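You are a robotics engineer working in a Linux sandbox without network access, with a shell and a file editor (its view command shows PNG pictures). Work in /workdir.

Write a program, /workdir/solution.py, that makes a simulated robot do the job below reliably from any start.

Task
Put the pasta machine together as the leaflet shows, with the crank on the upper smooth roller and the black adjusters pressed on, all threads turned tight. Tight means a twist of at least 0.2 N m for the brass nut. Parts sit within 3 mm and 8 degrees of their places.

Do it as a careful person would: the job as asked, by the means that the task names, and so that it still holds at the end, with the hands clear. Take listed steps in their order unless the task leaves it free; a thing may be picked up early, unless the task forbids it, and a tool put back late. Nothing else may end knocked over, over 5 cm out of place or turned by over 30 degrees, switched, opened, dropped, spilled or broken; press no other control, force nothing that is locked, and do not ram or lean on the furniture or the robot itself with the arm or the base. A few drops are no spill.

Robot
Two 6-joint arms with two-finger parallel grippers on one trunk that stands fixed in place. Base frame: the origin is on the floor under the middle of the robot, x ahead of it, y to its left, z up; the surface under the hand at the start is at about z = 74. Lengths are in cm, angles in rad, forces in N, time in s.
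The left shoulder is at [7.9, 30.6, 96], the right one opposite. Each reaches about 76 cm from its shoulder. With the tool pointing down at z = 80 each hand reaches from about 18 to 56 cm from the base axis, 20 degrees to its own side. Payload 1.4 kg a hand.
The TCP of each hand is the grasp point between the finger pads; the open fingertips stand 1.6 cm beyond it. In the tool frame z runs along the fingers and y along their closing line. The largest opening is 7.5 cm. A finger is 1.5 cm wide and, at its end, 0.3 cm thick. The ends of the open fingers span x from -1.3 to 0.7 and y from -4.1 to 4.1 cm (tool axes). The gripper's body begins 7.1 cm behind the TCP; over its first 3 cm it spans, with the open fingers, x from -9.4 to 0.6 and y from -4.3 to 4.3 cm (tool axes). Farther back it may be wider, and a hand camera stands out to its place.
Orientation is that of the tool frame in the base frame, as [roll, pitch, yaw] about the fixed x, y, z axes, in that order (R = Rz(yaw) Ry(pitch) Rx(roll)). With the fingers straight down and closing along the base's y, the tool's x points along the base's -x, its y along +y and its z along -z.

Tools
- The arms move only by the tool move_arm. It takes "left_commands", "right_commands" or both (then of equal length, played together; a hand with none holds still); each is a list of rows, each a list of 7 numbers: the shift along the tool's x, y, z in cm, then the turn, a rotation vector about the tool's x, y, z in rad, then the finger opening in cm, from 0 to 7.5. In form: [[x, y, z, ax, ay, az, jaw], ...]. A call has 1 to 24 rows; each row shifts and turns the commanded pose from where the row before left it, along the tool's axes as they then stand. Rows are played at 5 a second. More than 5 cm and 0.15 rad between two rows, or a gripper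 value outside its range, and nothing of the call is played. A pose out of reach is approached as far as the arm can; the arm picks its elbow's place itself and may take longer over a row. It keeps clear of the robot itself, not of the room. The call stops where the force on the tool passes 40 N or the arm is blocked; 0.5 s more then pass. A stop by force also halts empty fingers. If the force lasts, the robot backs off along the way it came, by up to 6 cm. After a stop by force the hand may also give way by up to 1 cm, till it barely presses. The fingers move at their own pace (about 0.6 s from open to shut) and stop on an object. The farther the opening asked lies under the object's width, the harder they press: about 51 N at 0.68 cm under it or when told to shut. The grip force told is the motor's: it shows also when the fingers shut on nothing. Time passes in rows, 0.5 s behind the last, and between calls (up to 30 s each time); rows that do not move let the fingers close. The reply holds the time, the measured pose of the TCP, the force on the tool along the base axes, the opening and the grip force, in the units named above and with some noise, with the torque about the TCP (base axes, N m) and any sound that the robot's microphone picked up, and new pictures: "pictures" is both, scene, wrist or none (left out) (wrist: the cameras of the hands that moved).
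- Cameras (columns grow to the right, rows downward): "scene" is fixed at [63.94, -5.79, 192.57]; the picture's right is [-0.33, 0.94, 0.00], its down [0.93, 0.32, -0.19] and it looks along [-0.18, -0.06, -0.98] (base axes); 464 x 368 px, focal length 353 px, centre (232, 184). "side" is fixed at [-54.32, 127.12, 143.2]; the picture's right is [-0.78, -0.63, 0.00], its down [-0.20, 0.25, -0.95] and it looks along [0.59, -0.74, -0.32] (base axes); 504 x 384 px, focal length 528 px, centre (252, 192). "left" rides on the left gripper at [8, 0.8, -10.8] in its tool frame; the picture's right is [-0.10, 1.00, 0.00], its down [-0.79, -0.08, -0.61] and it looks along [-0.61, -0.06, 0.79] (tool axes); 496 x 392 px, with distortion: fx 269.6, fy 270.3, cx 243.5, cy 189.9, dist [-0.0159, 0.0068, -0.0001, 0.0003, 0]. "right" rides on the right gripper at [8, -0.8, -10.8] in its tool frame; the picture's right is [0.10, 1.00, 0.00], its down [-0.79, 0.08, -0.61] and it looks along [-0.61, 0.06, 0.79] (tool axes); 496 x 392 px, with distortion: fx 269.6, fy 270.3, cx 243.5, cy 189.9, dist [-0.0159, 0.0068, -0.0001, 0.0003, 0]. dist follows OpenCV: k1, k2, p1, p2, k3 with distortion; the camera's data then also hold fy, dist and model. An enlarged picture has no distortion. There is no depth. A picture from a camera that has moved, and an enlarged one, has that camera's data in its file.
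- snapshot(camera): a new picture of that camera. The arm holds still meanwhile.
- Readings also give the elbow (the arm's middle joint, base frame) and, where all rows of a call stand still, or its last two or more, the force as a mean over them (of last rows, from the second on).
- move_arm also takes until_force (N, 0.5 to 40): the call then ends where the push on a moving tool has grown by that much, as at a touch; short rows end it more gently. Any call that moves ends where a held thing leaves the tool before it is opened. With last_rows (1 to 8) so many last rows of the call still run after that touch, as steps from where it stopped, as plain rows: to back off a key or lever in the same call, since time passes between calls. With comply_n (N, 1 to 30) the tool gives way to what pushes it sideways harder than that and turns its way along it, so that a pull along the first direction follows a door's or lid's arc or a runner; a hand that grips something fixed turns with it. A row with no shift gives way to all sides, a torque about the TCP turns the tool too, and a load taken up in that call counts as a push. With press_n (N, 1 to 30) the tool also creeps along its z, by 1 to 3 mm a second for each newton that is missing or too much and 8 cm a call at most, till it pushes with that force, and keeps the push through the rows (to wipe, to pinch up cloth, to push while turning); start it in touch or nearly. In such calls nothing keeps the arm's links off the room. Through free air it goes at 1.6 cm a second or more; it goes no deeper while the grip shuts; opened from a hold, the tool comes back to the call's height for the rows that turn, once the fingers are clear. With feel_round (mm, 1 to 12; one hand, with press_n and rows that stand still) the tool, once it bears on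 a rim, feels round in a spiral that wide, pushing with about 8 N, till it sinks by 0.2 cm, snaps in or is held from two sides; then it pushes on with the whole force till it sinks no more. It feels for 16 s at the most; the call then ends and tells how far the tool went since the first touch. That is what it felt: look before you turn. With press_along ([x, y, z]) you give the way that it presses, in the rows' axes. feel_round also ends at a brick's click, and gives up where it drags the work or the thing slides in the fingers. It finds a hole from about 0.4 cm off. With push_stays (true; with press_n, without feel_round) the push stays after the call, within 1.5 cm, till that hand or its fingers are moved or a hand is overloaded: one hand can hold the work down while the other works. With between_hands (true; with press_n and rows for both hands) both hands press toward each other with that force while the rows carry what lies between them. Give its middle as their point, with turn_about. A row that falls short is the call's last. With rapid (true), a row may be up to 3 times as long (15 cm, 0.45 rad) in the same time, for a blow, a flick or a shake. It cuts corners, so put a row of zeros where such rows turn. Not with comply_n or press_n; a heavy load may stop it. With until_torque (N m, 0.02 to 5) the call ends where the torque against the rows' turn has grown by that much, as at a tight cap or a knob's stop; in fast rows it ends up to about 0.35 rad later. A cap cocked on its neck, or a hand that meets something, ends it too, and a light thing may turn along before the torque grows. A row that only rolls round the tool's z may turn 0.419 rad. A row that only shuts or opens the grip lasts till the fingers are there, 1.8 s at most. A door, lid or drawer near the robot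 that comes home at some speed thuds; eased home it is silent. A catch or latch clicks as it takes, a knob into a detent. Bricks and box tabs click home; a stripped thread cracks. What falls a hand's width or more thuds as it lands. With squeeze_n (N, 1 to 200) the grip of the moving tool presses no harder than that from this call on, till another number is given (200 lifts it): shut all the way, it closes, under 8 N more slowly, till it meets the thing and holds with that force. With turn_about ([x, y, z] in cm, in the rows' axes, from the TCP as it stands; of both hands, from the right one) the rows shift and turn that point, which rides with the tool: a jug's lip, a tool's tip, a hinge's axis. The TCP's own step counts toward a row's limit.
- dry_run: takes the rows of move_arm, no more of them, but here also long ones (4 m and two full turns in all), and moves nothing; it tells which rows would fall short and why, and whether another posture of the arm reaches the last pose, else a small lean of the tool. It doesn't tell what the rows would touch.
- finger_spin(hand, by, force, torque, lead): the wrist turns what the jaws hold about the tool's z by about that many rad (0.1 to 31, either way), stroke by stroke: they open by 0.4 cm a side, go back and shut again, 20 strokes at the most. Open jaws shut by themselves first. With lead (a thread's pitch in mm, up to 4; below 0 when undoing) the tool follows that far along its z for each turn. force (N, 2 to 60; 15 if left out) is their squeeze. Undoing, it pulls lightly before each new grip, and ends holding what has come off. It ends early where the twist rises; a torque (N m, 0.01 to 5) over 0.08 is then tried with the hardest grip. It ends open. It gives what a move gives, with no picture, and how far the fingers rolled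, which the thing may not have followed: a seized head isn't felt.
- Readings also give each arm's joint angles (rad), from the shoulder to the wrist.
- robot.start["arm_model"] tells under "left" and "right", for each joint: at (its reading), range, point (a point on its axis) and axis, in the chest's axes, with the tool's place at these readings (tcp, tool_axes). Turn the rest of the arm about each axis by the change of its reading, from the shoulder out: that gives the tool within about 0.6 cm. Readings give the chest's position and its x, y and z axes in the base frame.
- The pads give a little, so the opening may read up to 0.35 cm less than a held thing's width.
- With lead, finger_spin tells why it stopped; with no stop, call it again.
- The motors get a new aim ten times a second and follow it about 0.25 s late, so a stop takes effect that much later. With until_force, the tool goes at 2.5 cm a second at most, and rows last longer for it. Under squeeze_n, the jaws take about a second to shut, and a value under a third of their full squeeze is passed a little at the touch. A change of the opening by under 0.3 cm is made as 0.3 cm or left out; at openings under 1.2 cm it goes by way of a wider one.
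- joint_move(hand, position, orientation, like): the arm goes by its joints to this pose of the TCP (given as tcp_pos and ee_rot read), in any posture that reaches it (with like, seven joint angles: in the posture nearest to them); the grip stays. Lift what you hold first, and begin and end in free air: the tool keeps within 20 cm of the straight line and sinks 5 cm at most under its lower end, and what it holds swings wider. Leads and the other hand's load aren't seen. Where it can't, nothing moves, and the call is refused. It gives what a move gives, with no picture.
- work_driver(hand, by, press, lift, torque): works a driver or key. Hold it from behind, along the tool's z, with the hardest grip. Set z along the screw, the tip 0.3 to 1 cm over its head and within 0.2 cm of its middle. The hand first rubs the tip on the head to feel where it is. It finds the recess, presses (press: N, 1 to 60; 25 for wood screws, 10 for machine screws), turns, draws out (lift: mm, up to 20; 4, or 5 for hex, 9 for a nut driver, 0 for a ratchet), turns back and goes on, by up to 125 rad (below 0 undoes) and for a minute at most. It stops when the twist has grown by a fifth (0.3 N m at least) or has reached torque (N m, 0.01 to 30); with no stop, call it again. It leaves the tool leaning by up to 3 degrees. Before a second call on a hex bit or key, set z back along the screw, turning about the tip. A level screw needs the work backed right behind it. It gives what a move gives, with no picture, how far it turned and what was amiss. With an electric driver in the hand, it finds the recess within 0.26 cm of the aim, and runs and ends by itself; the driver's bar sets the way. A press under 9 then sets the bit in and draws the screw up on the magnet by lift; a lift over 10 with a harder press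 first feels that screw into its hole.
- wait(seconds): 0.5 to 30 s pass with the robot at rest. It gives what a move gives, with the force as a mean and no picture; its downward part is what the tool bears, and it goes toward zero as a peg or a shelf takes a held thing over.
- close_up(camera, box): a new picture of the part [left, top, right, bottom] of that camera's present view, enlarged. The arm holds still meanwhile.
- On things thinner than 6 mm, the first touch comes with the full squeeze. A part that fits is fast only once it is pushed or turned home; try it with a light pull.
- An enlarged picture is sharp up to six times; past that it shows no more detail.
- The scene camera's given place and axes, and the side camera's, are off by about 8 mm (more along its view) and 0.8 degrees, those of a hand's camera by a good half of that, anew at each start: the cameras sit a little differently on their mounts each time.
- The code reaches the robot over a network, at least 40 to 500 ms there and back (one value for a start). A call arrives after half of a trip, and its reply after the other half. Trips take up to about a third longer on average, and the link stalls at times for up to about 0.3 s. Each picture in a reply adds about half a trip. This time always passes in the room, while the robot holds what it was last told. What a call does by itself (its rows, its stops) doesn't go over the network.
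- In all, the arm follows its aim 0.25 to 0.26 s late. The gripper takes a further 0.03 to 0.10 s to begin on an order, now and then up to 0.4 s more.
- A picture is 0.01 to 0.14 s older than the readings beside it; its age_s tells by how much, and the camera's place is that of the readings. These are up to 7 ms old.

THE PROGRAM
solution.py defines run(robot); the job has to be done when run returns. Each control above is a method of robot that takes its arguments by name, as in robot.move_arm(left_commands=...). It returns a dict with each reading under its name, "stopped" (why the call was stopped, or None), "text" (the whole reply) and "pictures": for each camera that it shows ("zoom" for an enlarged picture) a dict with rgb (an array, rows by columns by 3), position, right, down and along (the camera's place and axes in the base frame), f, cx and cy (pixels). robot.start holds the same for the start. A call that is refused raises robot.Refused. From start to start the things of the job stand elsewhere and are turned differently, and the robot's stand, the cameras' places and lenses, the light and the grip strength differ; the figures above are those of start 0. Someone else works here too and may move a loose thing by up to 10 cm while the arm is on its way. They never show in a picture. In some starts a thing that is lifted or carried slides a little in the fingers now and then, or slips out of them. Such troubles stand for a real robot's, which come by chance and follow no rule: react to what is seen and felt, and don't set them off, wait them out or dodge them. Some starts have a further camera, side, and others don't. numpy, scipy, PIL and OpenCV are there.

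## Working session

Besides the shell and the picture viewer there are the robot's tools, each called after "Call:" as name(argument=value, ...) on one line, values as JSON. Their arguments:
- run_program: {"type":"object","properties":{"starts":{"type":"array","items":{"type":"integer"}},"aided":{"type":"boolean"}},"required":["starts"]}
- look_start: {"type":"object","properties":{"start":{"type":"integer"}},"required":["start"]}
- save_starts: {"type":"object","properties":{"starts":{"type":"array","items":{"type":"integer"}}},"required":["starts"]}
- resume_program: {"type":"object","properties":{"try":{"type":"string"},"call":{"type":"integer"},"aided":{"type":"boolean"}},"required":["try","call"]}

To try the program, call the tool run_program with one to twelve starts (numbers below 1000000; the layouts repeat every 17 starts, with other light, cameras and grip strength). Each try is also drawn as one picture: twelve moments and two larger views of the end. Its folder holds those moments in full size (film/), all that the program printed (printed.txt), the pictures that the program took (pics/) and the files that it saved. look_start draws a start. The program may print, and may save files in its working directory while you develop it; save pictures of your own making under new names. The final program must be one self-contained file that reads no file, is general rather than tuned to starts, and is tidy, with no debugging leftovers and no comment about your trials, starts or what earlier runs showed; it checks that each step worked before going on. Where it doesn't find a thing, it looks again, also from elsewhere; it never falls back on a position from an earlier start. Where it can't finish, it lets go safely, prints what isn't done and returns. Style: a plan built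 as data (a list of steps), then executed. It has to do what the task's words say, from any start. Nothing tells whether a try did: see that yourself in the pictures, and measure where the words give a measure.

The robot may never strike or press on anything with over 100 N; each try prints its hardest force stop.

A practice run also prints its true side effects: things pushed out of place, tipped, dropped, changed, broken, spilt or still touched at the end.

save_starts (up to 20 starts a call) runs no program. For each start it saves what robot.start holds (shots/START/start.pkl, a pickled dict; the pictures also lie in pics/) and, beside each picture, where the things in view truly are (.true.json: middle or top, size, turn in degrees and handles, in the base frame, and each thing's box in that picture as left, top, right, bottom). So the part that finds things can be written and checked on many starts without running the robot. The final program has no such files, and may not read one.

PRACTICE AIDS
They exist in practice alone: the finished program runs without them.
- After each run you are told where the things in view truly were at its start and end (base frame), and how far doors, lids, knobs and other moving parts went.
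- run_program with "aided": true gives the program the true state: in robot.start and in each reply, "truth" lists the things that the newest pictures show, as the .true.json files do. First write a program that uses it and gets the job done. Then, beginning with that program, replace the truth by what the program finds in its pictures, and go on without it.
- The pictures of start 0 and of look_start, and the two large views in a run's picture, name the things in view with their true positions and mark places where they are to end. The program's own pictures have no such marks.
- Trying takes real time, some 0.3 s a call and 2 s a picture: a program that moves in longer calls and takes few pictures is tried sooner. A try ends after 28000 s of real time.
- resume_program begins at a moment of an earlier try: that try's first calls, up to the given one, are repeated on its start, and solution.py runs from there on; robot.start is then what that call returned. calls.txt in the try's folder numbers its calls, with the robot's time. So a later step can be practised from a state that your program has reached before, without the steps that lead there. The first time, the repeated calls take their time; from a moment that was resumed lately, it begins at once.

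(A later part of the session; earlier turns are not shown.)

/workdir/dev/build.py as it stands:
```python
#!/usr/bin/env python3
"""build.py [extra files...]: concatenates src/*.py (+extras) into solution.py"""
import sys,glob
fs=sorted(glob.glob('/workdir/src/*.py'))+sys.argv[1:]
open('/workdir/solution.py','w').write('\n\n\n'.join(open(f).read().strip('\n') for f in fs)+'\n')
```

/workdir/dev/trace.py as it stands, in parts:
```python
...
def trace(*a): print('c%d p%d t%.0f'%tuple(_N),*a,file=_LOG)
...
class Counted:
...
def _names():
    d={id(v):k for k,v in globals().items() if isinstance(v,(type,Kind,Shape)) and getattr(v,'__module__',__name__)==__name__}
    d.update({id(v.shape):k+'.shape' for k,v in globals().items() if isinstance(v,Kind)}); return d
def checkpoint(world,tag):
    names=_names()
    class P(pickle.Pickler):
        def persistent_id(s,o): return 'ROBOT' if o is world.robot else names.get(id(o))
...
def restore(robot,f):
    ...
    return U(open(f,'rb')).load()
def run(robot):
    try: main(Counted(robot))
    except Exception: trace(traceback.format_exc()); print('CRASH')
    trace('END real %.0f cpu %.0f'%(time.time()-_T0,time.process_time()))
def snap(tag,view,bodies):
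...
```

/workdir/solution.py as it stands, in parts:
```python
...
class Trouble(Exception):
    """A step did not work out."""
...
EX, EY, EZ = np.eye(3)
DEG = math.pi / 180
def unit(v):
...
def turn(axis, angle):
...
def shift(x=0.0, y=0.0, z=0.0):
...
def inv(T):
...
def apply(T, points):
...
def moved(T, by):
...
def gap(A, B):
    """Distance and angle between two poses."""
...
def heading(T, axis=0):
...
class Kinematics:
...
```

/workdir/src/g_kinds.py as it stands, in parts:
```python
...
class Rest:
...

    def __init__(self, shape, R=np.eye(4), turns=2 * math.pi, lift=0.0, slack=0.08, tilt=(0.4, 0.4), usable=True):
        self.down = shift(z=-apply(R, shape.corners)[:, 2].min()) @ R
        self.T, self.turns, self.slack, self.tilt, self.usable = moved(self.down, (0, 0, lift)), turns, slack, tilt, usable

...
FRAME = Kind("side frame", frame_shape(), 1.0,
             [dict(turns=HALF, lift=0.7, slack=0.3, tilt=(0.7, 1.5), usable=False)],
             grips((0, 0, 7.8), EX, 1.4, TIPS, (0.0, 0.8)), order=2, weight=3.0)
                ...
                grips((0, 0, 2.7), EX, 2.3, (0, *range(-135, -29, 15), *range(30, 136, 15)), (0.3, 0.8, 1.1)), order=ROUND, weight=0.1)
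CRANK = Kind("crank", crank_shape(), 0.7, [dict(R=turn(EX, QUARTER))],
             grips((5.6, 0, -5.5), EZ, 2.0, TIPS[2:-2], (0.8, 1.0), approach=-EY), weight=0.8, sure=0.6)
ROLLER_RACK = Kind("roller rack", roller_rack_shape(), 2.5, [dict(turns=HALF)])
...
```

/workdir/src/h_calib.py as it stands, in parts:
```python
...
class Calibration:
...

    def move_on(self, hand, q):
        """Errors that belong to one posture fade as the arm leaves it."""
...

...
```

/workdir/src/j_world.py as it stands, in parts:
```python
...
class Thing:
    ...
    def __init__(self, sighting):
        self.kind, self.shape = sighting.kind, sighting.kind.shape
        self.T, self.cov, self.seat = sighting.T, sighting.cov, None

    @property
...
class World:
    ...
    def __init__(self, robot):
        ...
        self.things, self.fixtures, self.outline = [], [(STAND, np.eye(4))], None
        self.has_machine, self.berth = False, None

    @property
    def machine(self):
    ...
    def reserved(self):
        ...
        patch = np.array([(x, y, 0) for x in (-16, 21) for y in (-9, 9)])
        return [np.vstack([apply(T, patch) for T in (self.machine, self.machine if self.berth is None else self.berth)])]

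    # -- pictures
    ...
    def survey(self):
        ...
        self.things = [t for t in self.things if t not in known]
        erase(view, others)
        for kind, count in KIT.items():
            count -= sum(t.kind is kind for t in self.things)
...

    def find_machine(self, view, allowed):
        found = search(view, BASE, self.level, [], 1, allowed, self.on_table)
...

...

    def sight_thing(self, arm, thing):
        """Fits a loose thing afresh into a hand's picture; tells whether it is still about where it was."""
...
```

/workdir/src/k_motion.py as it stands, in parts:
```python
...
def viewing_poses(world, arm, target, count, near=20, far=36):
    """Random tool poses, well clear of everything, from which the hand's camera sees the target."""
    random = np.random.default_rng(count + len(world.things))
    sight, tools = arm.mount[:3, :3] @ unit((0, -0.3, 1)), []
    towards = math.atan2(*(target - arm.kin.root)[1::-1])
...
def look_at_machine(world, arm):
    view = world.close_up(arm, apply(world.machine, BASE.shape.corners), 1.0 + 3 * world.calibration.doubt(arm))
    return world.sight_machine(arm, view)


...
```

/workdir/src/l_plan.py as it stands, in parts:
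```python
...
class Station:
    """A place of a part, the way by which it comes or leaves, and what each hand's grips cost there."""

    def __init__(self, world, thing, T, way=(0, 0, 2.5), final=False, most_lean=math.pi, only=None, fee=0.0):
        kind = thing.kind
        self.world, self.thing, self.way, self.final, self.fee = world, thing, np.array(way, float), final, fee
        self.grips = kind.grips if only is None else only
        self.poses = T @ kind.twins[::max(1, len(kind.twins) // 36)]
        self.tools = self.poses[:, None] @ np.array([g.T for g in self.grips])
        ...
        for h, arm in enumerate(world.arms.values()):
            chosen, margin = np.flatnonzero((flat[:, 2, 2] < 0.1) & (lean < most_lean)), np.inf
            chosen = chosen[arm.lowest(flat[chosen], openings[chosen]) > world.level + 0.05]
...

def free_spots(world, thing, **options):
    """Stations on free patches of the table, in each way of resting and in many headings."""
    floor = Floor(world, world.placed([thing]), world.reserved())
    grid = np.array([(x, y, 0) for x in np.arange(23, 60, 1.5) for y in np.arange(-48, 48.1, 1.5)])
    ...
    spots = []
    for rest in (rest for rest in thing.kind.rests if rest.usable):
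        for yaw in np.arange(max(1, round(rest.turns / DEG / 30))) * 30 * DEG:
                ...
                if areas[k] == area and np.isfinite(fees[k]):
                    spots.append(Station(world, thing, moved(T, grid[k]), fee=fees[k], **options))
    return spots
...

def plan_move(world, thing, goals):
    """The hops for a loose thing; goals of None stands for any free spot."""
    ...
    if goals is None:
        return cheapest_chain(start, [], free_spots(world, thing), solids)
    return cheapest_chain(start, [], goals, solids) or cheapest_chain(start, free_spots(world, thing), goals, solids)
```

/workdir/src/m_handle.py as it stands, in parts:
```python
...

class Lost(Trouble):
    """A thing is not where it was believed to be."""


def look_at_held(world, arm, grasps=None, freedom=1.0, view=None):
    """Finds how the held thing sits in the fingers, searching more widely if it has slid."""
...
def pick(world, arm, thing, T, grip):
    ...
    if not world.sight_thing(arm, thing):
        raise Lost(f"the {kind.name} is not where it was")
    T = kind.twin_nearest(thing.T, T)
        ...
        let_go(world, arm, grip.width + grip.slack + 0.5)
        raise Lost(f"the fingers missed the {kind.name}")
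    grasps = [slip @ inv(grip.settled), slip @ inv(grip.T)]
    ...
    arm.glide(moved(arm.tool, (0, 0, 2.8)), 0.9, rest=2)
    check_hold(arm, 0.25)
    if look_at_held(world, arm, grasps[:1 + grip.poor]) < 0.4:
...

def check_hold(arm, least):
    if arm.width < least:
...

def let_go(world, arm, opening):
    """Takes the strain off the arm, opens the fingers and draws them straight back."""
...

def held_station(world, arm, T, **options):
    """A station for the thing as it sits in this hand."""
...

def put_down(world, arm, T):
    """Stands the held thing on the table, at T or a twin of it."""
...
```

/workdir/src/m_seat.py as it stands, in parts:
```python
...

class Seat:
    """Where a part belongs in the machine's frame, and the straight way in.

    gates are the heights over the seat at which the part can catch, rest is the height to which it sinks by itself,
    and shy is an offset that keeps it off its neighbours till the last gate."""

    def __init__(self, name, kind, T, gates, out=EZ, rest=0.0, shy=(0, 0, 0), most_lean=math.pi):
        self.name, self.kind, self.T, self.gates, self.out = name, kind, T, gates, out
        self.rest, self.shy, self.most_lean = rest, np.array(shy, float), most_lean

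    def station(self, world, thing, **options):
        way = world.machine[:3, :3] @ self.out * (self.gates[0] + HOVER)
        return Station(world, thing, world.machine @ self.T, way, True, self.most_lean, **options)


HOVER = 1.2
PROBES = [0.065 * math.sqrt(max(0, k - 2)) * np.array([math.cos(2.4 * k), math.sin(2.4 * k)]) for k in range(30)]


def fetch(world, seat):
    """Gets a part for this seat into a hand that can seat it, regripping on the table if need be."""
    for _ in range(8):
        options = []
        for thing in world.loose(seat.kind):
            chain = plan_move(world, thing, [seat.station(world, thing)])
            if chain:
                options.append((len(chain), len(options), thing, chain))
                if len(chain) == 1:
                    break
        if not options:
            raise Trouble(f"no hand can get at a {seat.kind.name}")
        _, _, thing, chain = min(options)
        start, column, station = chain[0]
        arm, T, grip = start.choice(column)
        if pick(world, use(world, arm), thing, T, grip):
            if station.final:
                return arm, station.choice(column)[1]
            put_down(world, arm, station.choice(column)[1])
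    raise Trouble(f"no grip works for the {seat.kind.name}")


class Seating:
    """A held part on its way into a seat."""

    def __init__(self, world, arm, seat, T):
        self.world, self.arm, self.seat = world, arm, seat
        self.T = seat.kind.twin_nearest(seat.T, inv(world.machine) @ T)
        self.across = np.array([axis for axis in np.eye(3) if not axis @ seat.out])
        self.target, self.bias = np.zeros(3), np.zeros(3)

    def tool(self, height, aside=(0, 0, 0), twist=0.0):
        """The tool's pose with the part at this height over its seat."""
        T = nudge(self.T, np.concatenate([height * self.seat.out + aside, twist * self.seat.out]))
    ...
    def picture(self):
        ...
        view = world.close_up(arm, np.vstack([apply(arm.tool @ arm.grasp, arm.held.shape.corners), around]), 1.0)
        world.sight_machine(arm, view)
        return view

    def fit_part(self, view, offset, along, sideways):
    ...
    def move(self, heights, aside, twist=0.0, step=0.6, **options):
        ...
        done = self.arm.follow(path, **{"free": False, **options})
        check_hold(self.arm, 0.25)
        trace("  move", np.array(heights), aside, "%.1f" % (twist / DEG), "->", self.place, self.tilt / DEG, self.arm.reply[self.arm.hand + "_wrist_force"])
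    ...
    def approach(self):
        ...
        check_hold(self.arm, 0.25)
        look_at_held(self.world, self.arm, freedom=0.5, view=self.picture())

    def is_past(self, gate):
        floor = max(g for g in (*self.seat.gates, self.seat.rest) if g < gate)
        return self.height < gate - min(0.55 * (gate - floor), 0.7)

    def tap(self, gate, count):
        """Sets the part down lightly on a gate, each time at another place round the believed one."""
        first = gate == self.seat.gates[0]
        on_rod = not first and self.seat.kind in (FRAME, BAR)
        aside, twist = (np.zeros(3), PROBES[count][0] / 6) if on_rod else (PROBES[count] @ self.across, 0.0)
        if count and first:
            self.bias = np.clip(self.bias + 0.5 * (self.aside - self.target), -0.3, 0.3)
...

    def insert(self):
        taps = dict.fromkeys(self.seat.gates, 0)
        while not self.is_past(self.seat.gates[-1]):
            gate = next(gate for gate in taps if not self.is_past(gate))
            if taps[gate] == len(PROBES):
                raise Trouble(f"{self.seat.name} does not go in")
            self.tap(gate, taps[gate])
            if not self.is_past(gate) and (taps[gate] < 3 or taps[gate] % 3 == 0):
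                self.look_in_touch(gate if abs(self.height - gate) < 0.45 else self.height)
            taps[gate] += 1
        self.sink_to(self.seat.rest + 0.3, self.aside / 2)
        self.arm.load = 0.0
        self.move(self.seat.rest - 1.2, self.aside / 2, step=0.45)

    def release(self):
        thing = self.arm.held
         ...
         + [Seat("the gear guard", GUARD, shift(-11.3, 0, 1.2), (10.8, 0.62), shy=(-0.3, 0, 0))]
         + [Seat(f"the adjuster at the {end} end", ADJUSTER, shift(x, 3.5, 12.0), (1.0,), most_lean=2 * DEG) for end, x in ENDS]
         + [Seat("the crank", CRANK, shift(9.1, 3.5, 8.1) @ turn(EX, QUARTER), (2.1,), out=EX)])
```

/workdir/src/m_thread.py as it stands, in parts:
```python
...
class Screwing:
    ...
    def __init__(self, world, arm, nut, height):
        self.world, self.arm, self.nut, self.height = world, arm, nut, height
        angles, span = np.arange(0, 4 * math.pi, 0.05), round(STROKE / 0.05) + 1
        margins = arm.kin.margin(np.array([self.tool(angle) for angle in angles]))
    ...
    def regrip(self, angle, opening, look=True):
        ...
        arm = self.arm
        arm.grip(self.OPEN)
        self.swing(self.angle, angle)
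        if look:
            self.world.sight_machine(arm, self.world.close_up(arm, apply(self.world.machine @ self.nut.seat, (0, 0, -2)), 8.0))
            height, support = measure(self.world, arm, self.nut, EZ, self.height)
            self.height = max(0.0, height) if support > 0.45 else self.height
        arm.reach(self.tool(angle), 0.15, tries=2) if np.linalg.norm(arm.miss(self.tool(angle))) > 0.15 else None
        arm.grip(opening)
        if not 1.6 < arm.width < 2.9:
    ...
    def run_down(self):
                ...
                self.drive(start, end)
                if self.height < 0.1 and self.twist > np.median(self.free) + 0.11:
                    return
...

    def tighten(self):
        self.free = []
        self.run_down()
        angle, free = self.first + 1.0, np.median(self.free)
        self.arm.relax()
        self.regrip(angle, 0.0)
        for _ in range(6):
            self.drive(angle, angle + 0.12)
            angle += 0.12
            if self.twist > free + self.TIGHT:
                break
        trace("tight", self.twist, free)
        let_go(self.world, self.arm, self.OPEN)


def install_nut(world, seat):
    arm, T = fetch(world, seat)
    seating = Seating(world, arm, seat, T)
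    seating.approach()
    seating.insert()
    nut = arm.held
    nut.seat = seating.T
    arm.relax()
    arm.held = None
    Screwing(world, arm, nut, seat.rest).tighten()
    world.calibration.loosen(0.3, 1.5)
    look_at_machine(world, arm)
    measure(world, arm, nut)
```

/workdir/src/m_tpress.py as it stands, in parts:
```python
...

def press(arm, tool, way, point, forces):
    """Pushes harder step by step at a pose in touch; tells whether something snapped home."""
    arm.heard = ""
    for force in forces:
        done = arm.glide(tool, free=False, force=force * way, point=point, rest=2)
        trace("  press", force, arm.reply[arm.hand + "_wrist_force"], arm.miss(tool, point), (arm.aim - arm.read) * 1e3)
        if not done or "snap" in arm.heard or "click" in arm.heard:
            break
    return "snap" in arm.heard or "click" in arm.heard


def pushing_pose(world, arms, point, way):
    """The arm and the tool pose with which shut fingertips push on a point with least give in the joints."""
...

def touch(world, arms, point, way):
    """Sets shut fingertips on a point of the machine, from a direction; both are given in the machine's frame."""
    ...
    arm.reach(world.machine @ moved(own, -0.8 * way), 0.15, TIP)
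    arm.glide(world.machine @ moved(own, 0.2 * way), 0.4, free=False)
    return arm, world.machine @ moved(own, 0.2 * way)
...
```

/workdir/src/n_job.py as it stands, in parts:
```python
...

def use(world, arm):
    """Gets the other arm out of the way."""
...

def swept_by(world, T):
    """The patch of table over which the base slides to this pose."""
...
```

```bash
cd /workdir; cp -r src /tmp/src_ctx5; python3 - <<'EOF'
import re
def sub(f,a,b,cnt=1):
    s=open('src/'+f).read(); assert a in s,(f,a); open('src/'+f,'w').write(s.replace(a,b,cnt))
# kinds
sub('g_kinds.py',"tilt=(0.4, 0.4), usable=True):","tilt=(0.4, 0.4), fee=0.0):")
sub('g_kinds.py',"self.tilt, self.usable = moved(self.down, (0, 0, lift)), turns, slack, tilt, usable","self.tilt, self.fee = moved(self.down, (0, 0, lift)), turns, slack, tilt, fee")
sub('g_kinds.py',"usable=False","fee=20.0")
sub('g_kinds.py','''[dict(R=turn(EX, QUARTER))],
             grips((5.6, 0, -5.5), EZ, 2.0, TIPS[2:-2], (0.8, 1.0), approach=-EY), weight''','''[dict(R=turn(EX, side * QUARTER)) for side in (1, -1)],
             [g for side in (1, -1) for g in grips((5.6, 0, -5.5), EZ, 2.0, TIPS[2:-2], (0.8, 1.0), approach=-side * EY)], weight''')
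# calibration
sub('h_calib.py','''    def move_on(''','''    def unsettle(self, hand):
        """The arm's errors in this posture may be larger than usual, or the machine may have been nudged."""
        at = self.at[hand, "drift"]
        self.P[at, at] += np.diag((3 * self.DRIFT) ** 2)
        self.loosen(0.4, 1.5)

    def move_on(''')
# world
sub('j_world.py','''        self.T, self.cov, self.seat = sighting.T, sighting.cov, None
''','''        self.T, self.cov, self.score = sighting.T, sighting.cov, sighting.score
        self.seat, self.snapped = None, False
''')
sub('j_world.py','''        self.has_machine, self.berth = False, None
''','''        self.has_machine, self.berth = False, None
        self.filled, self.refuted = {}, []
''')
sub('j_world.py','''        return [np.vstack([apply(T, patch) for T in (self.machine, self.machine if self.berth is None else self.berth)])]
''','''        place = apply(self.machine if self.berth is None else self.berth, patch)
        return [np.vstack([apply(self.machine, patch), place, place + (12, 0, 0)])]

    def forget(self, thing):
        """Strikes out a thing that is not where it was believed to be."""
        self.things.remove(thing)
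        self.filled = {seat: part for seat, part in self.filled.items() if part is not thing}
''')
s=open('src/j_world.py').read()
a=s.index('        erase(view, others)\n        for kind, count in KIT.items():'); b=s.index('    def find_machine')
s=s[:a]+'''        others += [(arm.held.shape, arm.tool @ arm.grasp) for arm in self.arms.values() if arm.held]
        erase(view, others)
        for kind, count in KIT.items():
            count -= sum(t.kind is kind for t in self.things)
            things = self.look_for(view, kind, count, others, allowed) if count else []
            for thing in known:
                if thing.kind is kind and all(np.linalg.norm(t.centre - thing.centre) > 2 for t in things):
                    hidden = not allowed[tuple(np.clip(view.project(thing.centre), 0, view.size - 1).astype(int)[::-1])]
                    thing.score = min(thing.score, 0.58 if hidden else 0.45)
                    things.append(thing)
            things = sorted(things, key=lambda t: -t.score)[:count]
            trace("survey", kind.name, [(t.centre.round(1).tolist(), round(heading(t.T) / DEG), round(t.score, 2)) for t in things])
            self.things += things
            others += [(t.shape, t.T) for t in things]
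            erase(view, [(t.shape, t.T) for t in things if t.score > 0.6])

    def look_for(self, view, kind, count, others, allowed):
        """Things of a kind in a picture: first as they usually lie, then in every way that they can."""
        found = []
        for every_rest in (False, True)[:len(kind.rests)]:
            if sum(s.score > 0.6 for s in found) < count:
                more = search(view, kind, self.level, others, count + 1, allowed, self.on_table, every_rest)
                found = sorted(found + more, key=lambda s: -s.score)
        things = []
        for sighting in found:
            near = lambda centre: np.linalg.norm(sighting.centre - centre) < 1.5
            if not any(near(t.centre) for t in things) and (sighting.score > 0.7 or not any(near(c) for k, c in self.refuted if k is kind)):
                things.append(Thing(sighting))
                things[-1].cov = sighting.cov + kind.rest_of(sighting.T).spread(sighting.T, 0.35, 1.0)
        return things

'''+s[b:]
a=s.index('    def sight_thing')
s=s[:a]+'''    def place_machine(self, arm, view):
        """Sights the machine by a hand's camera, and again more widely if it is not where it is expected."""
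        if self.sight_machine(arm, view):
            return True
        before = self.calibration.P.copy()
        self.calibration.unsettle(arm.hand)
        if self.sight_machine(arm, view):
            return True
        self.calibration.P = before
        return False

'''+s[a:]
open('src/j_world.py','w').write(s)
sub('k_motion.py','''    return world.sight_machine(arm, view)
''','''    return world.place_machine(arm, view)


def confirm_machine(world, arm):
    if not look_at_machine(world, arm):
        raise Trouble("the machine is not where it was")


def look_from_elsewhere(world, arm, target):
    """Takes the hand to a nearby pose from which its camera has a free view of a point from another side."""
    tools = viewing_poses(world, arm, target, 400, 16, 26)
    eyes = (tools @ arm.mount)[:, :3, 3]
    sides = np.array([unit(eye - target) @ unit(arm.camera[:3, 3] - target) for eye in eyes])
    costs = np.abs(arm.kin.solve(tools)[0] - arm.q).max(1) + 3 * (sides > 0.9) - 2 * (eyes[:, 2] - target[2]) / 20
    travel(world, arm, tools[costs.argmin()], rest=2)
''')
sub('k_motion.py','''    random = np.random.default_rng(count + len(world.things))
''','''    random = np.random.default_rng(int(arm.reply["time"]))
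''')
# planner
sub('l_plan.py','''def free_spots(world, thing, **options):
    """Stations on free patches of the table, in each way of resting and in many headings."""
    floor = Floor(world, world.placed([thing]), world.reserved())''','''def free_spots(world, thing, spared=(), **options):
    """Stations on free patches of the table, in each way of resting and in many headings."""
    floor = Floor(world, world.placed([thing]), world.reserved() + list(spared))''')
sub('l_plan.py',"    for rest in (rest for rest in thing.kind.rests if rest.usable):","    for rest in thing.kind.rests:")
sub('l_plan.py',"fee=fees[k], **options","fee=fees[k] + rest.fee, **options")
sub('l_plan.py','''def plan_move(world, thing, goals):''','''def plan_move(world, thing, goals, spared=()):''')
sub('l_plan.py','''free_spots(world, thing), solids)
    return''','''free_spots(world, thing, spared), solids)
    return''')
sub('l_plan.py','''most_lean=math.pi, only=None, fee=0.0):
        kind = thing.kind
''','''most_lean=math.pi, holder=None, fee=0.0):
        kind = thing.kind
''')
sub('l_plan.py','''        self.grips = kind.grips if only is None else only
''','''        self.grips = [Grip(inv(holder.grasp), holder.width, 0.0, holder.gripped.poor, None)] if holder else kind.grips
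''')
sub('l_plan.py','''(lean < most_lean)), np.inf''','''(lean < most_lean) & (holder in (None, arm))), np.inf''')
sub('l_plan.py','''    """A place of a part, the way by which it comes or leaves, and what each hand's grips cost there."""''','''    """A place of a part, the way by which it comes or leaves, and what each hand's grips cost there.

    With a holder, the only grip is the one that this arm has on the part."""''')
s=open('src/l_plan.py').read()
s+='''

def handiest(stations, solids):
    """The part's pose at the cheapest open one of these stations, or None."""
    while stations:
        station = min(stations, key=lambda s: s.best.min() + s.fee)
        if not np.isfinite(station.best.min()):
            break
        if station.confirm(solids, station.best.argmin()):
            return station.choice(station.best.argmin())[1]
    return None


def blocker_of(world, thing):
    """A part that keeps the hands from this one, or None."""
    near = sorted((t for t in world.loose() if t is not thing and t.kind.grips), key=lambda t: np.linalg.norm(t.centre - thing.centre))
    is_open = lambda t, gone: Station(world, t, t.T).is_open(world.obstacles([t, *gone]))
    for count in (1, 2, 3):
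        for group in itertools.combinations(near[:5], count):
            if is_open(thing, group):
                return next((t for t in group if is_open(t, ())), None)
    return None
'''
open('src/l_plan.py','w').write(s)

s=open('src/m_handle.py').read()
s=s.replace('''class Lost(Trouble):
    """A thing is not where it was believed to be."""


''','')
s=s.replace('''        raise Lost(f"the {kind.name} is not where it was")''','''        world.forget(thing)
        world.refuted.append((kind, thing.centre))
        raise Trouble(f"the {kind.name} is not where it was")''')
s=s.replace('''raise Lost(f"the fingers missed''','''raise Trouble(f"the fingers missed''')
s=s.replace("check_hold(arm, 0.25)","check_hold(world, arm)")
a=s.index('def check_hold'); b=s.index('def let_go')
s=s[:a]+'''class Slipped(Trouble):
    """A part has left the fingers."""


def check_hold(world, arm):
    if arm.held and arm.width < 0.25:
        thing, arm.held, arm.load = arm.held, None, 0.0
        world.forget(thing)
        raise Slipped(f"the {thing.kind.name} slipped out of the fingers")


'''+s[b:]
a=s.index('def held_station'); b=s.index('def put_down')
s=s[:a]+s[b:]
s+='''

def put_away(world, arm):
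    """Stands the held thing on any free spot."""
    T = handiest(free_spots(world, arm.held, holder=arm), world.obstacles())
    if T is None:
        raise Trouble(f"there is no place to put the {arm.held.kind.name}")
    put_down(world, use(world, arm), T)


def use(world, arm):
    """Gets the other arm out of the way."""
    park(world, world.other(arm))
    return arm


def set_aside(world, thing, spared=()):
    """Moves a loose part to a free spot within easy reach, after any that are in the way."""
    for _ in range(6):
        chain = plan_move(world, thing, None, spared)
        if chain is None:
            make_room(world, [thing])
            continue
        start, column, spot = chain[0]
        arm, T, grip = start.choice(column)
        if pick(world, use(world, arm), thing, T, grip):
            return put_down(world, arm, spot.choice(column)[1])
    raise Trouble(f"no grip works for the {thing.kind.name}")


def make_room(world, things):
    """Takes away a part that keeps the hands from one of these."""
    for thing in things:
        blocker = blocker_of(world, thing)
        if blocker:
            return set_aside(world, blocker, [thing.centre + [(x, y, 0) for x in (-16, 8) for y in (-12, 12)]])
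    raise Trouble(f"no hand can get at the {things[0].kind.name}")
'''
open('src/m_handle.py','w').write(s)

s=open('src/n_job.py').read()
a=s.index('def use('); b=s.index('def swept_by')
s=s[:a]+s[b:]
s+='''

def gather(world):
    """Fetches forward the parts that the growing machine would cut off from the hands."""
    for thing in [t for t in world.loose() if t.kind.grips and t.kind is not FRAME]:
        last = max(k for k, seat in enumerate(SEATS) if seat.kind is thing.kind)
        gone = {seat.kind for seat in SEATS[:last]} - {thing.kind}
        built = [(seat.kind.shape, world.machine @ seat.T) for seat in SEATS[:last]]
        is_open = lambda more: Station(world, thing, thing.T).is_open(world.obstacles([thing] + [t for t in world.loose() if t.kind in gone], more))
        if not is_open(built) and is_open([]):
            set_aside(world, thing)
'''
open('src/n_job.py','w').write(s)

s=open('src/m_seat.py').read()
s=s.replace("check_hold(self.arm, 0.25)","check_hold(self.world, self.arm)")
a=s.index('class Seat:'); b=s.index('HOVER = ')
s=s[:a]+'''class Seat:
    """Where a part belongs in the machine's frame, and the straight way in.

    gates are the heights over the seat at which the part can catch, rest is the height to which it sinks by itself,
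    shy is an offset that keeps it off its neighbours till the last gate, push lists the forces that send it home,
    and rolls are the turns about the way in with which it is put on."""

    def __init__(self, name, kind, T, gates, out=EZ, rest=0.0, shy=(0, 0, 0), most_lean=math.pi, push=(), rolls=(0.0,)):
        self.name, self.kind, self.T, self.gates, self.out = name, kind, T, gates, out
        self.rest, self.shy, self.most_lean, self.push = rest, np.array(shy, float), most_lean, push
        self.entries = [T @ turn(out, roll) for roll in rolls]

    def stations(self, world, thing, holder=None):
        way = world.machine[:3, :3] @ self.out * (self.gates[0] + HOVER)
        most_lean = self.most_lean + 8 * DEG * bool(holder)
        return [Station(world, thing, world.machine @ T, way, True, most_lean, holder) for T in self.entries]


'''+s[b:]
a=s.index('def fetch('); b=s.index('class Seating:')
s=s[:a]+'''def fetch(world, seat):
    """Gets a part for this seat into a hand that can seat it, regripping on the table if need be."""
    for arm in world.arms.values():
        if arm.held:
            look_at_held(world, arm)
            T = handiest(seat.stations(world, arm.held, arm), world.obstacles()) if arm.held.kind is seat.kind else None
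            if T is not None:
                return use(world, arm), T
            put_away(world, arm)
    for _ in range(10):
        things, options = sorted(world.loose(seat.kind), key=lambda t: t.score < 0.6), []
        if not things:
            raise Trouble(f"no {seat.kind.name} is in sight")
        for thing in things:
            chain = plan_move(world, thing, seat.stations(world, thing))
            if chain:
                options.append((len(chain), len(options), thing, chain))
                if len(chain) == 1:
                    break
        if not options:
            make_room(world, things)
            continue
        _, _, thing, chain = min(options)
        start, column, station = chain[0]
        arm, T, grip = start.choice(column)
        if pick(world, use(world, arm), thing, T, grip):
            if station.final:
                return arm, station.choice(column)[1]
            put_down(world, arm, station.choice(column)[1])
    raise Trouble(f"no grip works for the {seat.kind.name}")


'''+s[b:]
s=s.replace('''        self.world, self.arm, self.seat = world, arm, seat
        self.T = seat.kind.twin_nearest(seat.T, inv(world.machine) @ T)
''','''        self.world, self.arm, self.seat, self.thing = world, arm, seat, arm.held
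        wanted = inv(world.machine) @ T
        self.T = min((seat.kind.twin_nearest(entry, wanted) for entry in seat.entries), key=lambda entry: gap(entry, wanted)[1])
        self.hold, self.width = arm.hold, arm.width
''')
s=s.replace('''        world.sight_machine(arm, view)
        return view
''','''        if not world.place_machine(arm, view):
            confirm_machine(world, arm)
            view.T = arm.camera
        return view
''')
s=s.replace('''        look_at_held(self.world, self.arm, freedom=0.5, view=self.picture())

''','''        look_at_held(self.world, self.arm, freedom=0.5, view=self.picture())
        tools = np.array([self.tool(self.seat.rest), self.tool(self.seat.gates[0])])
        room = clearance(self.world, self.arm, tools, self.arm.width, self.world.obstacles())
        trace("approach room", room, self.arm.kin.margin(tools), self.place, self.tilt / DEG)
        if room.min() < -0.25 or self.arm.kin.margin(tools).min() < -0.01:
            raise Trouble(f"{self.seat.name} has shifted too far in the fingers")
        if np.linalg.norm(self.aside - self.seat.shy) > 0.6 or np.linalg.norm(self.tilt) > 5 * DEG:
            self.move(self.seat.gates[0] + HOVER, self.seat.shy, free=True, rest=2)
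            look_at_held(self.world, self.arm, freedom=0.5, view=self.picture())
        self.hold, self.arm.heard = self.arm.hold, ""

''')
a=s.index('    def release(self):'); b=s.index('ENDS = ')
s=s[:a]+'''        point, way = self.arm.grasp[:3, 3], -self.world.machine[:3, :3] @ self.seat.out
        self.thing.snapped = press(self.arm, self.tool(self.height - 0.2, self.aside / 2), way, point, self.seat.push)

    def withdraw(self):
        self.arm.relax()
        self.arm.load = self.seat.kind.weight
        self.move(max(self.height, self.seat.gates[0] + 2 * HOVER), self.aside, step=0.9)

    def release(self):
        self.thing.seat = self.seat.kind.twin_nearest(self.seat.T, self.T)
        self.world.filled[self.seat] = self.thing
        if self.thing not in self.world.things:
            self.world.things.append(self.thing)
        let_go(self.world, self.arm, self.width + RELEASE + 0.1)

    def take_again(self, height):
        """Grips the part anew where it has caught on its way in."""
        world, arm, thing = self.world, self.arm, self.thing
        arm.hold, thing.seat = self.hold, moved(thing.seat, height * self.seat.out)
        travel(world, arm, self.tool(height) @ shift(z=-STAND_OFF), self.width + RELEASE + 0.1, rest=2)
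        confirm_machine(world, arm)
        arm.reach(self.tool(height), 0.2, tries=2)
        close_fingers(arm, self.width)
        arm.held, thing.seat = world.filled.pop(self.seat), None
        check_hold(world, arm)
        look_at_held(world, arm, freedom=0.5, view=self.picture())


def measure(world, arm, thing, out=EZ, heights=(0.0,)):
    """How far a hand's camera shows a part out of its seat, and how well the picture bears that out."""
    poses = [world.machine @ moved(thing.seat, height * out) for height in heights]
    view = world.close_up(arm, apply(poses[0], thing.shape.corners), 4.0)
    rows = world.calibration.hand_rows(arm.hand, arm.kin, arm.q, arm.torque, view.T)
    camera = Unknown(view.T, world.calibration.expect(rows) + spread(0.1, 0.2))
    others = [Body(shape, P) for shape, P in world.built([thing])] + world.riders(arm, camera)
    fit([(view, camera)], others + [Body(thing.shape, poses[0], matched=False)], (16, 12, 8, 5, 3, 2))
    cov = spread(np.where(out, 0.3, 0.04), np.where(out * (thing.kind is CRANK), 5.0, 1.0), world.machine)
    body = None
    for T in poses:
        if body is None or body.support < 0.7:
            other = locate(view, thing.shape, T, cov, T[:3, 3], [(b.shape, b.T) for b in others])
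            body = other if body is None or other.support > body.support + 0.05 else body
    offset = (inv(world.machine) @ body.T - thing.seat)[:3, 3]
    trace("measure", thing.kind.name, "support %.2f seen %d" % (body.support, body.seen), offset, world.machine[:3, :3].T @ body.where.offset[3:] / DEG)
    snap("measure", view, others + [body])
    return offset @ out, body.support


def height_in(world, arm, seat, heights):
    """How far the part stands out of its seat, seen from here or else from other sides."""
    thing = world.filled[seat]
    for looks in range(3):
        if looks:
            look_from_elsewhere(world, arm, apply(world.machine @ thing.seat, thing.shape.centre))
            confirm_machine(world, arm)
        height, support = measure(world, arm, thing, seat.out, heights)
        if support > 0.5:
            return height
    world.forget(thing)
    raise Trouble(f"{seat.name} is not in its place")


def install(world, seat):
    """Fetches a part, puts it into its seat and looks whether it is home."""
    if seat in world.filled:
        return
    arm, T = fetch(world, seat)
    seating = Seating(world, arm, seat, T)
    seating.approach()
    for _ in range(3):
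        try:
            seating.insert()
        except Slipped:
            print(f"{seat.name} left the fingers on its way in")
        except Trouble:
            seating.withdraw()
            raise
        seating.release()
        height = height_in(world, arm, seat, (seat.rest, *seat.gates[-2:]))
        if height < seat.rest + 0.25 or seat.kind in (NUT, ADJUSTER, CRANK):
            return
        seating.take_again(height)
    seating.withdraw()
    raise Trouble(f"{seat.name} does not go home")


'''+s[b:]
s=s.replace('''        self.move(self.seat.rest - 1.2, self.aside / 2, step=0.45)

''','''        self.move(self.seat.rest - 1.2, self.aside / 2, step=0.45)
''')
s=s.replace('''(1.0,), most_lean=2 * DEG) for end, x in ENDS]''','''(1.0,), most_lean=2 * DEG, push=(5, 10, 15, 20, 24))
            for end, x in ENDS]''')
s=s.replace('''shift(9.1, 3.5, 8.1) @ turn(EX, QUARTER), (2.1,), out=EX)''','''shift(9.1, 3.5, 8.1), (2.1,), out=EX, push=(4,), rolls=(QUARTER, -QUARTER))''')
open('src/m_seat.py','w').write(s)

s=open('src/m_thread.py').read()
s=s.replace('''            self.world.sight_machine(arm, self''','''            self.world.place_machine(arm, self''')
s=s.replace("measure(self.world, arm, self.nut, EZ, self.height)","measure(self.world, arm, self.nut, EZ, [self.height])")
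s=s.replace('''        arm.reach(self.tool(angle), 0.15, tries=2) if np.linalg.norm(arm.miss(self.tool(angle))) > 0.15 else None
''','''        if np.linalg.norm(arm.miss(self.tool(angle))) > 0.15:
            arm.reach(self.tool(angle), 0.15, tries=2)
''')
a=s.index('    def tighten(self):')
s=s[:a]+'''    def tighten(self):
        """Runs the nut down and turns it on with the hardest grip; gives the twist that it then takes beyond friction."""
        self.run_down()
        angle, free = self.first + 1.0, np.median(self.free or [0.05])
        self.arm.relax()
        self.regrip(angle, 0.0)
        for _ in range(8):
            self.drive(angle, angle + 0.12)
            angle += 0.12
            if self.twist > free + self.TIGHT:
                break
        trace("tight", self.twist, free)
        return self.twist - free


def tighten(world, seat):
    """Screws a nut that sits on its rod down to the bar and tight."""
    nut = world.filled[seat]
    arms = sorted(world.arms.values(), key=lambda arm: np.linalg.norm(arm.tool[:3, 3] - apply(world.machine, seat.T[:3, 3])) > 10)
    options = [Screwing(world, arm, nut, seat.rest) for arm in arms]
    screwing = options[0] if options[0].margin > 0.1 else max(options, key=lambda option: option.margin)
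    if screwing.margin < 0:
        raise Trouble(f"no hand can turn {seat.name}")
    arm = use(world, screwing.arm)
    travel(world, arm, screwing.tool(screwing.first) @ shift(z=-3.0), Screwing.OPEN, rest=2)
    confirm_machine(world, arm)
    screwing.height = max(0.0, height_in(world, arm, seat, (seat.rest, 0.0, *seat.gates)))
    if gap(arm.tool, screwing.tool(screwing.first))[0] > 5:
        travel(world, arm, screwing.tool(screwing.first) @ shift(z=-3.0), rest=2)
    arm.reach(screwing.tool(screwing.first), 0.15, tries=2)
    twist = screwing.tighten()
    let_go(world, arm, Screwing.OPEN)
    world.calibration.loosen(0.3, 1.5)
    confirm_machine(world, arm)
    if height_in(world, arm, seat, (0.0, seat.rest)) > 0.25 or twist < 0.24:
        raise Trouble(f"{seat.name} is not tight")
'''
s=s.replace("self.world, self.arm, self.nut, self.height = world, arm, nut, height\n","self.world, self.arm, self.nut, self.height, self.free = world, arm, nut, height, []\n")
s=s.replace("self.twist > np.median(self.free) + 0.11","self.twist > np.median(self.free or [0.05]) + 0.11")
s=s.replace('''        arm.grip(self.OPEN)
        self.swing(self.angle, angle)
''','''        if arm.jaw != self.OPEN:
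            arm.grip(self.OPEN)
            self.swing(self.angle, angle)
''')
open('src/m_thread.py','w').write(s)

s=open('src/m_tpress.py').read()
a=s.index('def press('); b=s.index('def pushing_pose')
s=s[:a]+'''def press(arm, tool, way, point, forces):
    """Pushes harder step by step at a pose in touch, till something snaps home; tells whether it did."""
    for force in forces:
        if "snap" in arm.heard or not arm.glide(tool, free=False, force=force * way, point=point, rest=2):
            break
        trace("  press", force, arm.reply[arm.hand + "_wrist_force"], arm.miss(tool, point))
    return "snap" in arm.heard


'''+s[b:]
a=s.index('def touch(')
s=s[:a]+'''def push_in(world, seat, depth, forces):
    """Pushes a seated part along its way in with shut fingertips, this far out from its seat; gives the arm."""
    point, way = seat.T[:3, 3] + depth * seat.out, -seat.out
    arm, tool = pushing_pose(world, world.arms.values(), apply(world.machine, point), world.machine[:3, :3] @ way)
    own = inv(world.machine) @ tool
    travel(world, use(world, arm), world.machine @ moved(own, -STAND_OFF * way), 0.0, rest=2)
    confirm_machine(world, arm)
    arm.reach(world.machine @ moved(own, -0.8 * way), 0.15, TIP)
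    tool, way, arm.heard = world.machine @ moved(own, (0.2 + depth - depth) * way), world.machine[:3, :3] @ way, ""
    arm.glide(tool, 0.4, free=False)
    world.filled[seat].snapped = press(arm, tool, way, TIP, forces)
    arm.relax()
    arm.glide(moved(arm.tool, -STAND_OFF * way), 1.2, free=False)
    world.calibration.loosen(0.3, 1.0)
    return arm


def press_home(world, seat):
    """Presses an adjuster on till it snaps."""
    if not world.filled[seat].snapped:
        arm = push_in(world, seat, 3.4, (8, 16, 22, 26, 30, 34, 38))
        if height_in(world, arm, seat, (0.0, *seat.gates)) > 0.25 or not world.filled[seat].snapped:
            raise Trouble(f"{seat.name} does not snap home")


def settle_crank(world, seat):
    """Looks whether the crank has stayed home while it swung down, and else pushes it on."""
    arm = min(world.arms.values(), key=lambda arm: np.linalg.norm(arm.tool[:3, 3] - apply(world.machine, seat.T[:3, 3])))
    for _ in range(3):
        height = height_in(world, arm, seat, (0.0, 0.6, 1.2))
        if height < 0.15:
            return
        arm = push_in(world, seat, 3.2 + max(0.0, height - 0.5), (4, 8))
    raise Trouble(f"{seat.name} does not stay on its axle")
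'''
s=s.replace("(0.2 + depth - depth) * way","0.2 * way")
open('src/m_tpress.py','w').write(s)
EOF
cat > src/o_run.py <<'EOF'
# ---------------------------------------------------------------- the plan

class Step:
    def __init__(self, goal, action, seat=None):
        self.goal, self.action, self.seat = goal, action, seat

    def take(self, world):
        self.action(world, *([self.seat] if self.seat else []))


def make_plan():
    fastenings = {NUT: ("tighten", tighten), ADJUSTER: ("press home", press_home), CRANK: ("settle", settle_crank)}
    plan = [Step("find the parts", look_over_table),
            Step("learn the errors of the arms", learn_arms),
            Step("bring the base within reach", bring_base_near),
            Step("gather the far parts", gather)]
    for seat in SEATS:
        plan.append(Step(f"fit {seat.name}", install, seat))
        if seat.kind in fastenings:
            verb, action = fastenings[seat.kind]
            plan.append(Step(f"{verb} {seat.name}", action, seat))
    return plan + [Step("draw the hands back", draw_back)]


def draw_back(world):
    for arm in world.arms.values():
        park(world, arm)


def get_clear(world):
    """Takes the strain off the arms, and empty fingers away from whatever they touch."""
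    reply = world.robot.wait(seconds=0.5)
    for arm in world.arms.values():
        arm.note(reply)
        if arm.held and arm.width < 0.25:
            world.forget(arm.held)
            arm.held, arm.load = None, 0.0
        room = clearance(world, arm, arm.tool, arm.width, world.obstacles())[0]
        if not arm.held and room < 0.5:
            let_go(world, arm, max(arm.jaw, arm.width + RELEASE))
        elif arm.adrift and room < 2:
            arm.glide(moved(arm.tool, (0, 0, 3)), 0.9, free=False)


def give_up(world, left):
    """Puts down what the hands hold, draws them back and says what is not done."""
    try:
        get_clear(world)
        for arm in world.arms.values():
            if arm.held:
                put_away(world, arm)
        draw_back(world)
    except (Trouble, world.robot.Refused) as trouble:
        print(f"while letting go: {trouble}")
    print("not done: " + "; ".join(step.goal for step in left))


MOST_SETBACKS = 5


def run(robot):
    world, plan = World(robot), make_plan()
    carry_out(world, plan, set())


def carry_out(world, plan, done):
    setbacks, upset = dict.fromkeys(plan, 0), False
    while left := [step for step in plan if step not in done or step.seat not in (None, *world.filled)]:
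        step = left[0]
        done -= set(left)
        if setbacks[step] == MOST_SETBACKS:
            return give_up(world, left)
        try:
            if upset:
                get_clear(world)
                look_over_table(world, max(0, setbacks[step] - 1))
                upset = False
                continue
            trace("STEP", step.goal)
            step.take(world)
            done.add(step)
            checkpoint(world, [plan.index(s) for s in done])
        except (Trouble, world.robot.Refused, ArithmeticError, ValueError, IndexError) as trouble:
            print(f"{step.goal}: {trouble}")
            trace("TROUBLE", trouble, "" if isinstance(trouble, Trouble) else traceback.format_exc())
            setbacks[step] += 1
            upset = True
    print("the pasta machine is put together")
EOF
python3 - <<'EOF'
s=open('/workdir/dev/trace.py').read()
s=s.replace('''def run(robot):
    try: main(Counted(robot))''','''_run=run
def main(robot): _run(robot)
def resume(robot,f):
    world=restore(robot,f); plan=make_plan(); carry_out(world,plan,{plan[k] for k in world._done})
def run(robot):
    try: main(Counted(robot))''')
s=s.replace('''d.update({id(v.shape):k+'.shape' for k,v in globals().items() if isinstance(v,Kind)}); return d''','''d.update({id(v.shape):k+'.shape' for k,v in globals().items() if isinstance(v,Kind)}); d.update({id(s):'SEATS[%d]'%k for k,s in enumerate(SEATS)}); return d''')
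s=s.replace('''def checkpoint(world,tag):
''','''def checkpoint(world,tag):
    if isinstance(tag,list): world._done=tag; tag=len(tag)
''')
s=s.replace("trace('END real %.0f cpu %.0f'%(time.time()-_T0,time.process_time()))","import resource; trace('END real %.0f cpu %.0f rss %d'%(time.time()-_T0,time.process_time(),resource.getrusage(0).ru_maxrss/1024))")
open('/workdir/dev/trace.py','w').write(s)
EOF
python3 dev/build.py dev/trace.py; python3 -m pyflakes solution.py 2>/dev/null | head; cd /tmp && python3 -c "
import sys; sys.path.insert(0,'/workdir'); import solution as s; print([x.goal for x in s.make_plan()][-8:])"; df -h /workdir | tail -1; du -sh /workdir/runs
```

```text
['fit the gear guard', 'fit the adjuster at the guard end', 'press home the adjuster at the guard end', 'fit the adjuster at the crank end', 'press home the adjuster at the crank end', 'fit the crank', 'settle the crank', 'draw the hands back']
/dev/vda        252G  2.2G   80G   3% /
609M	/workdir/runs
```

```bash
cd /workdir; python3 - <<'EOF'
s=open('src/m_seat.py').read()
a=s.index('def install('); b=s.index('ENDS = ')
s=s[:a]+'''def install(world, seat):
    """Fetches a part, puts it into its seat and looks whether it is home."""
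    heights = (seat.rest, *seat.gates[-2:])
    is_home = lambda height: height < seat.rest + 0.25 or seat.kind in (NUT, ADJUSTER, CRANK)
    if seat in world.filled:
        if not is_home(height_in(world, use(world, nearest_arm(world, seat)), seat, heights, first_look=1)):
            raise Trouble(f"{seat.name} is stuck on its way in")
        return
    arm, T = fetch(world, seat)
    seating = Seating(world, arm, seat, T)
    for attempt in range(3):
        try:
            if not attempt:
                seating.approach()
            seating.insert()
        except Slipped:
            print(f"{seat.name} has left the fingers")
            if np.linalg.norm(seating.aside) > 3:
                raise
        seating.release()
        height = height_in(world, arm, seat, heights)
        if is_home(height):
            return
        seating.take_again(height)
    seating.withdraw()
    raise Trouble(f"{seat.name} does not go home")


def nearest_arm(world, seat):
    return min(world.arms.values(), key=lambda arm: np.linalg.norm(arm.tool[:3, 3] - apply(world.machine, seat.T[:3, 3])))


'''+s[b:]
s=s.replace("def height_in(world, arm, seat, heights):","def height_in(world, arm, seat, heights, first_look=0):").replace("for looks in range(3):","for looks in range(first_look, first_look + 3):")
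s=s.replace('''    def insert(self):
        taps = dict''','''    def insert(self):
        """Takes the part home, or else back out."""
        try:
            self.feed()
        except Trouble:
            if self.arm.held:
                self.withdraw()
            raise

    def feed(self):
        taps = dict''')
open('src/m_seat.py','w').write(s)
s=open('src/m_tpress.py').read()
s=s.replace("    arm = min(world.arms.values(), key=lambda arm: np.linalg.norm(arm.tool[:3, 3] - apply(world.machine, seat.T[:3, 3])))\n","    arm = nearest_arm(world, seat)\n")
open('src/m_tpress.py','w').write(s)
EOF
python3 dev/build.py dev/trace.py; cd /tmp; python3 -c "
import sys; sys.path.insert(0,'/workdir'); import solution"; rm -rf /workdir/__pycache__
```

```text
(no output)
```

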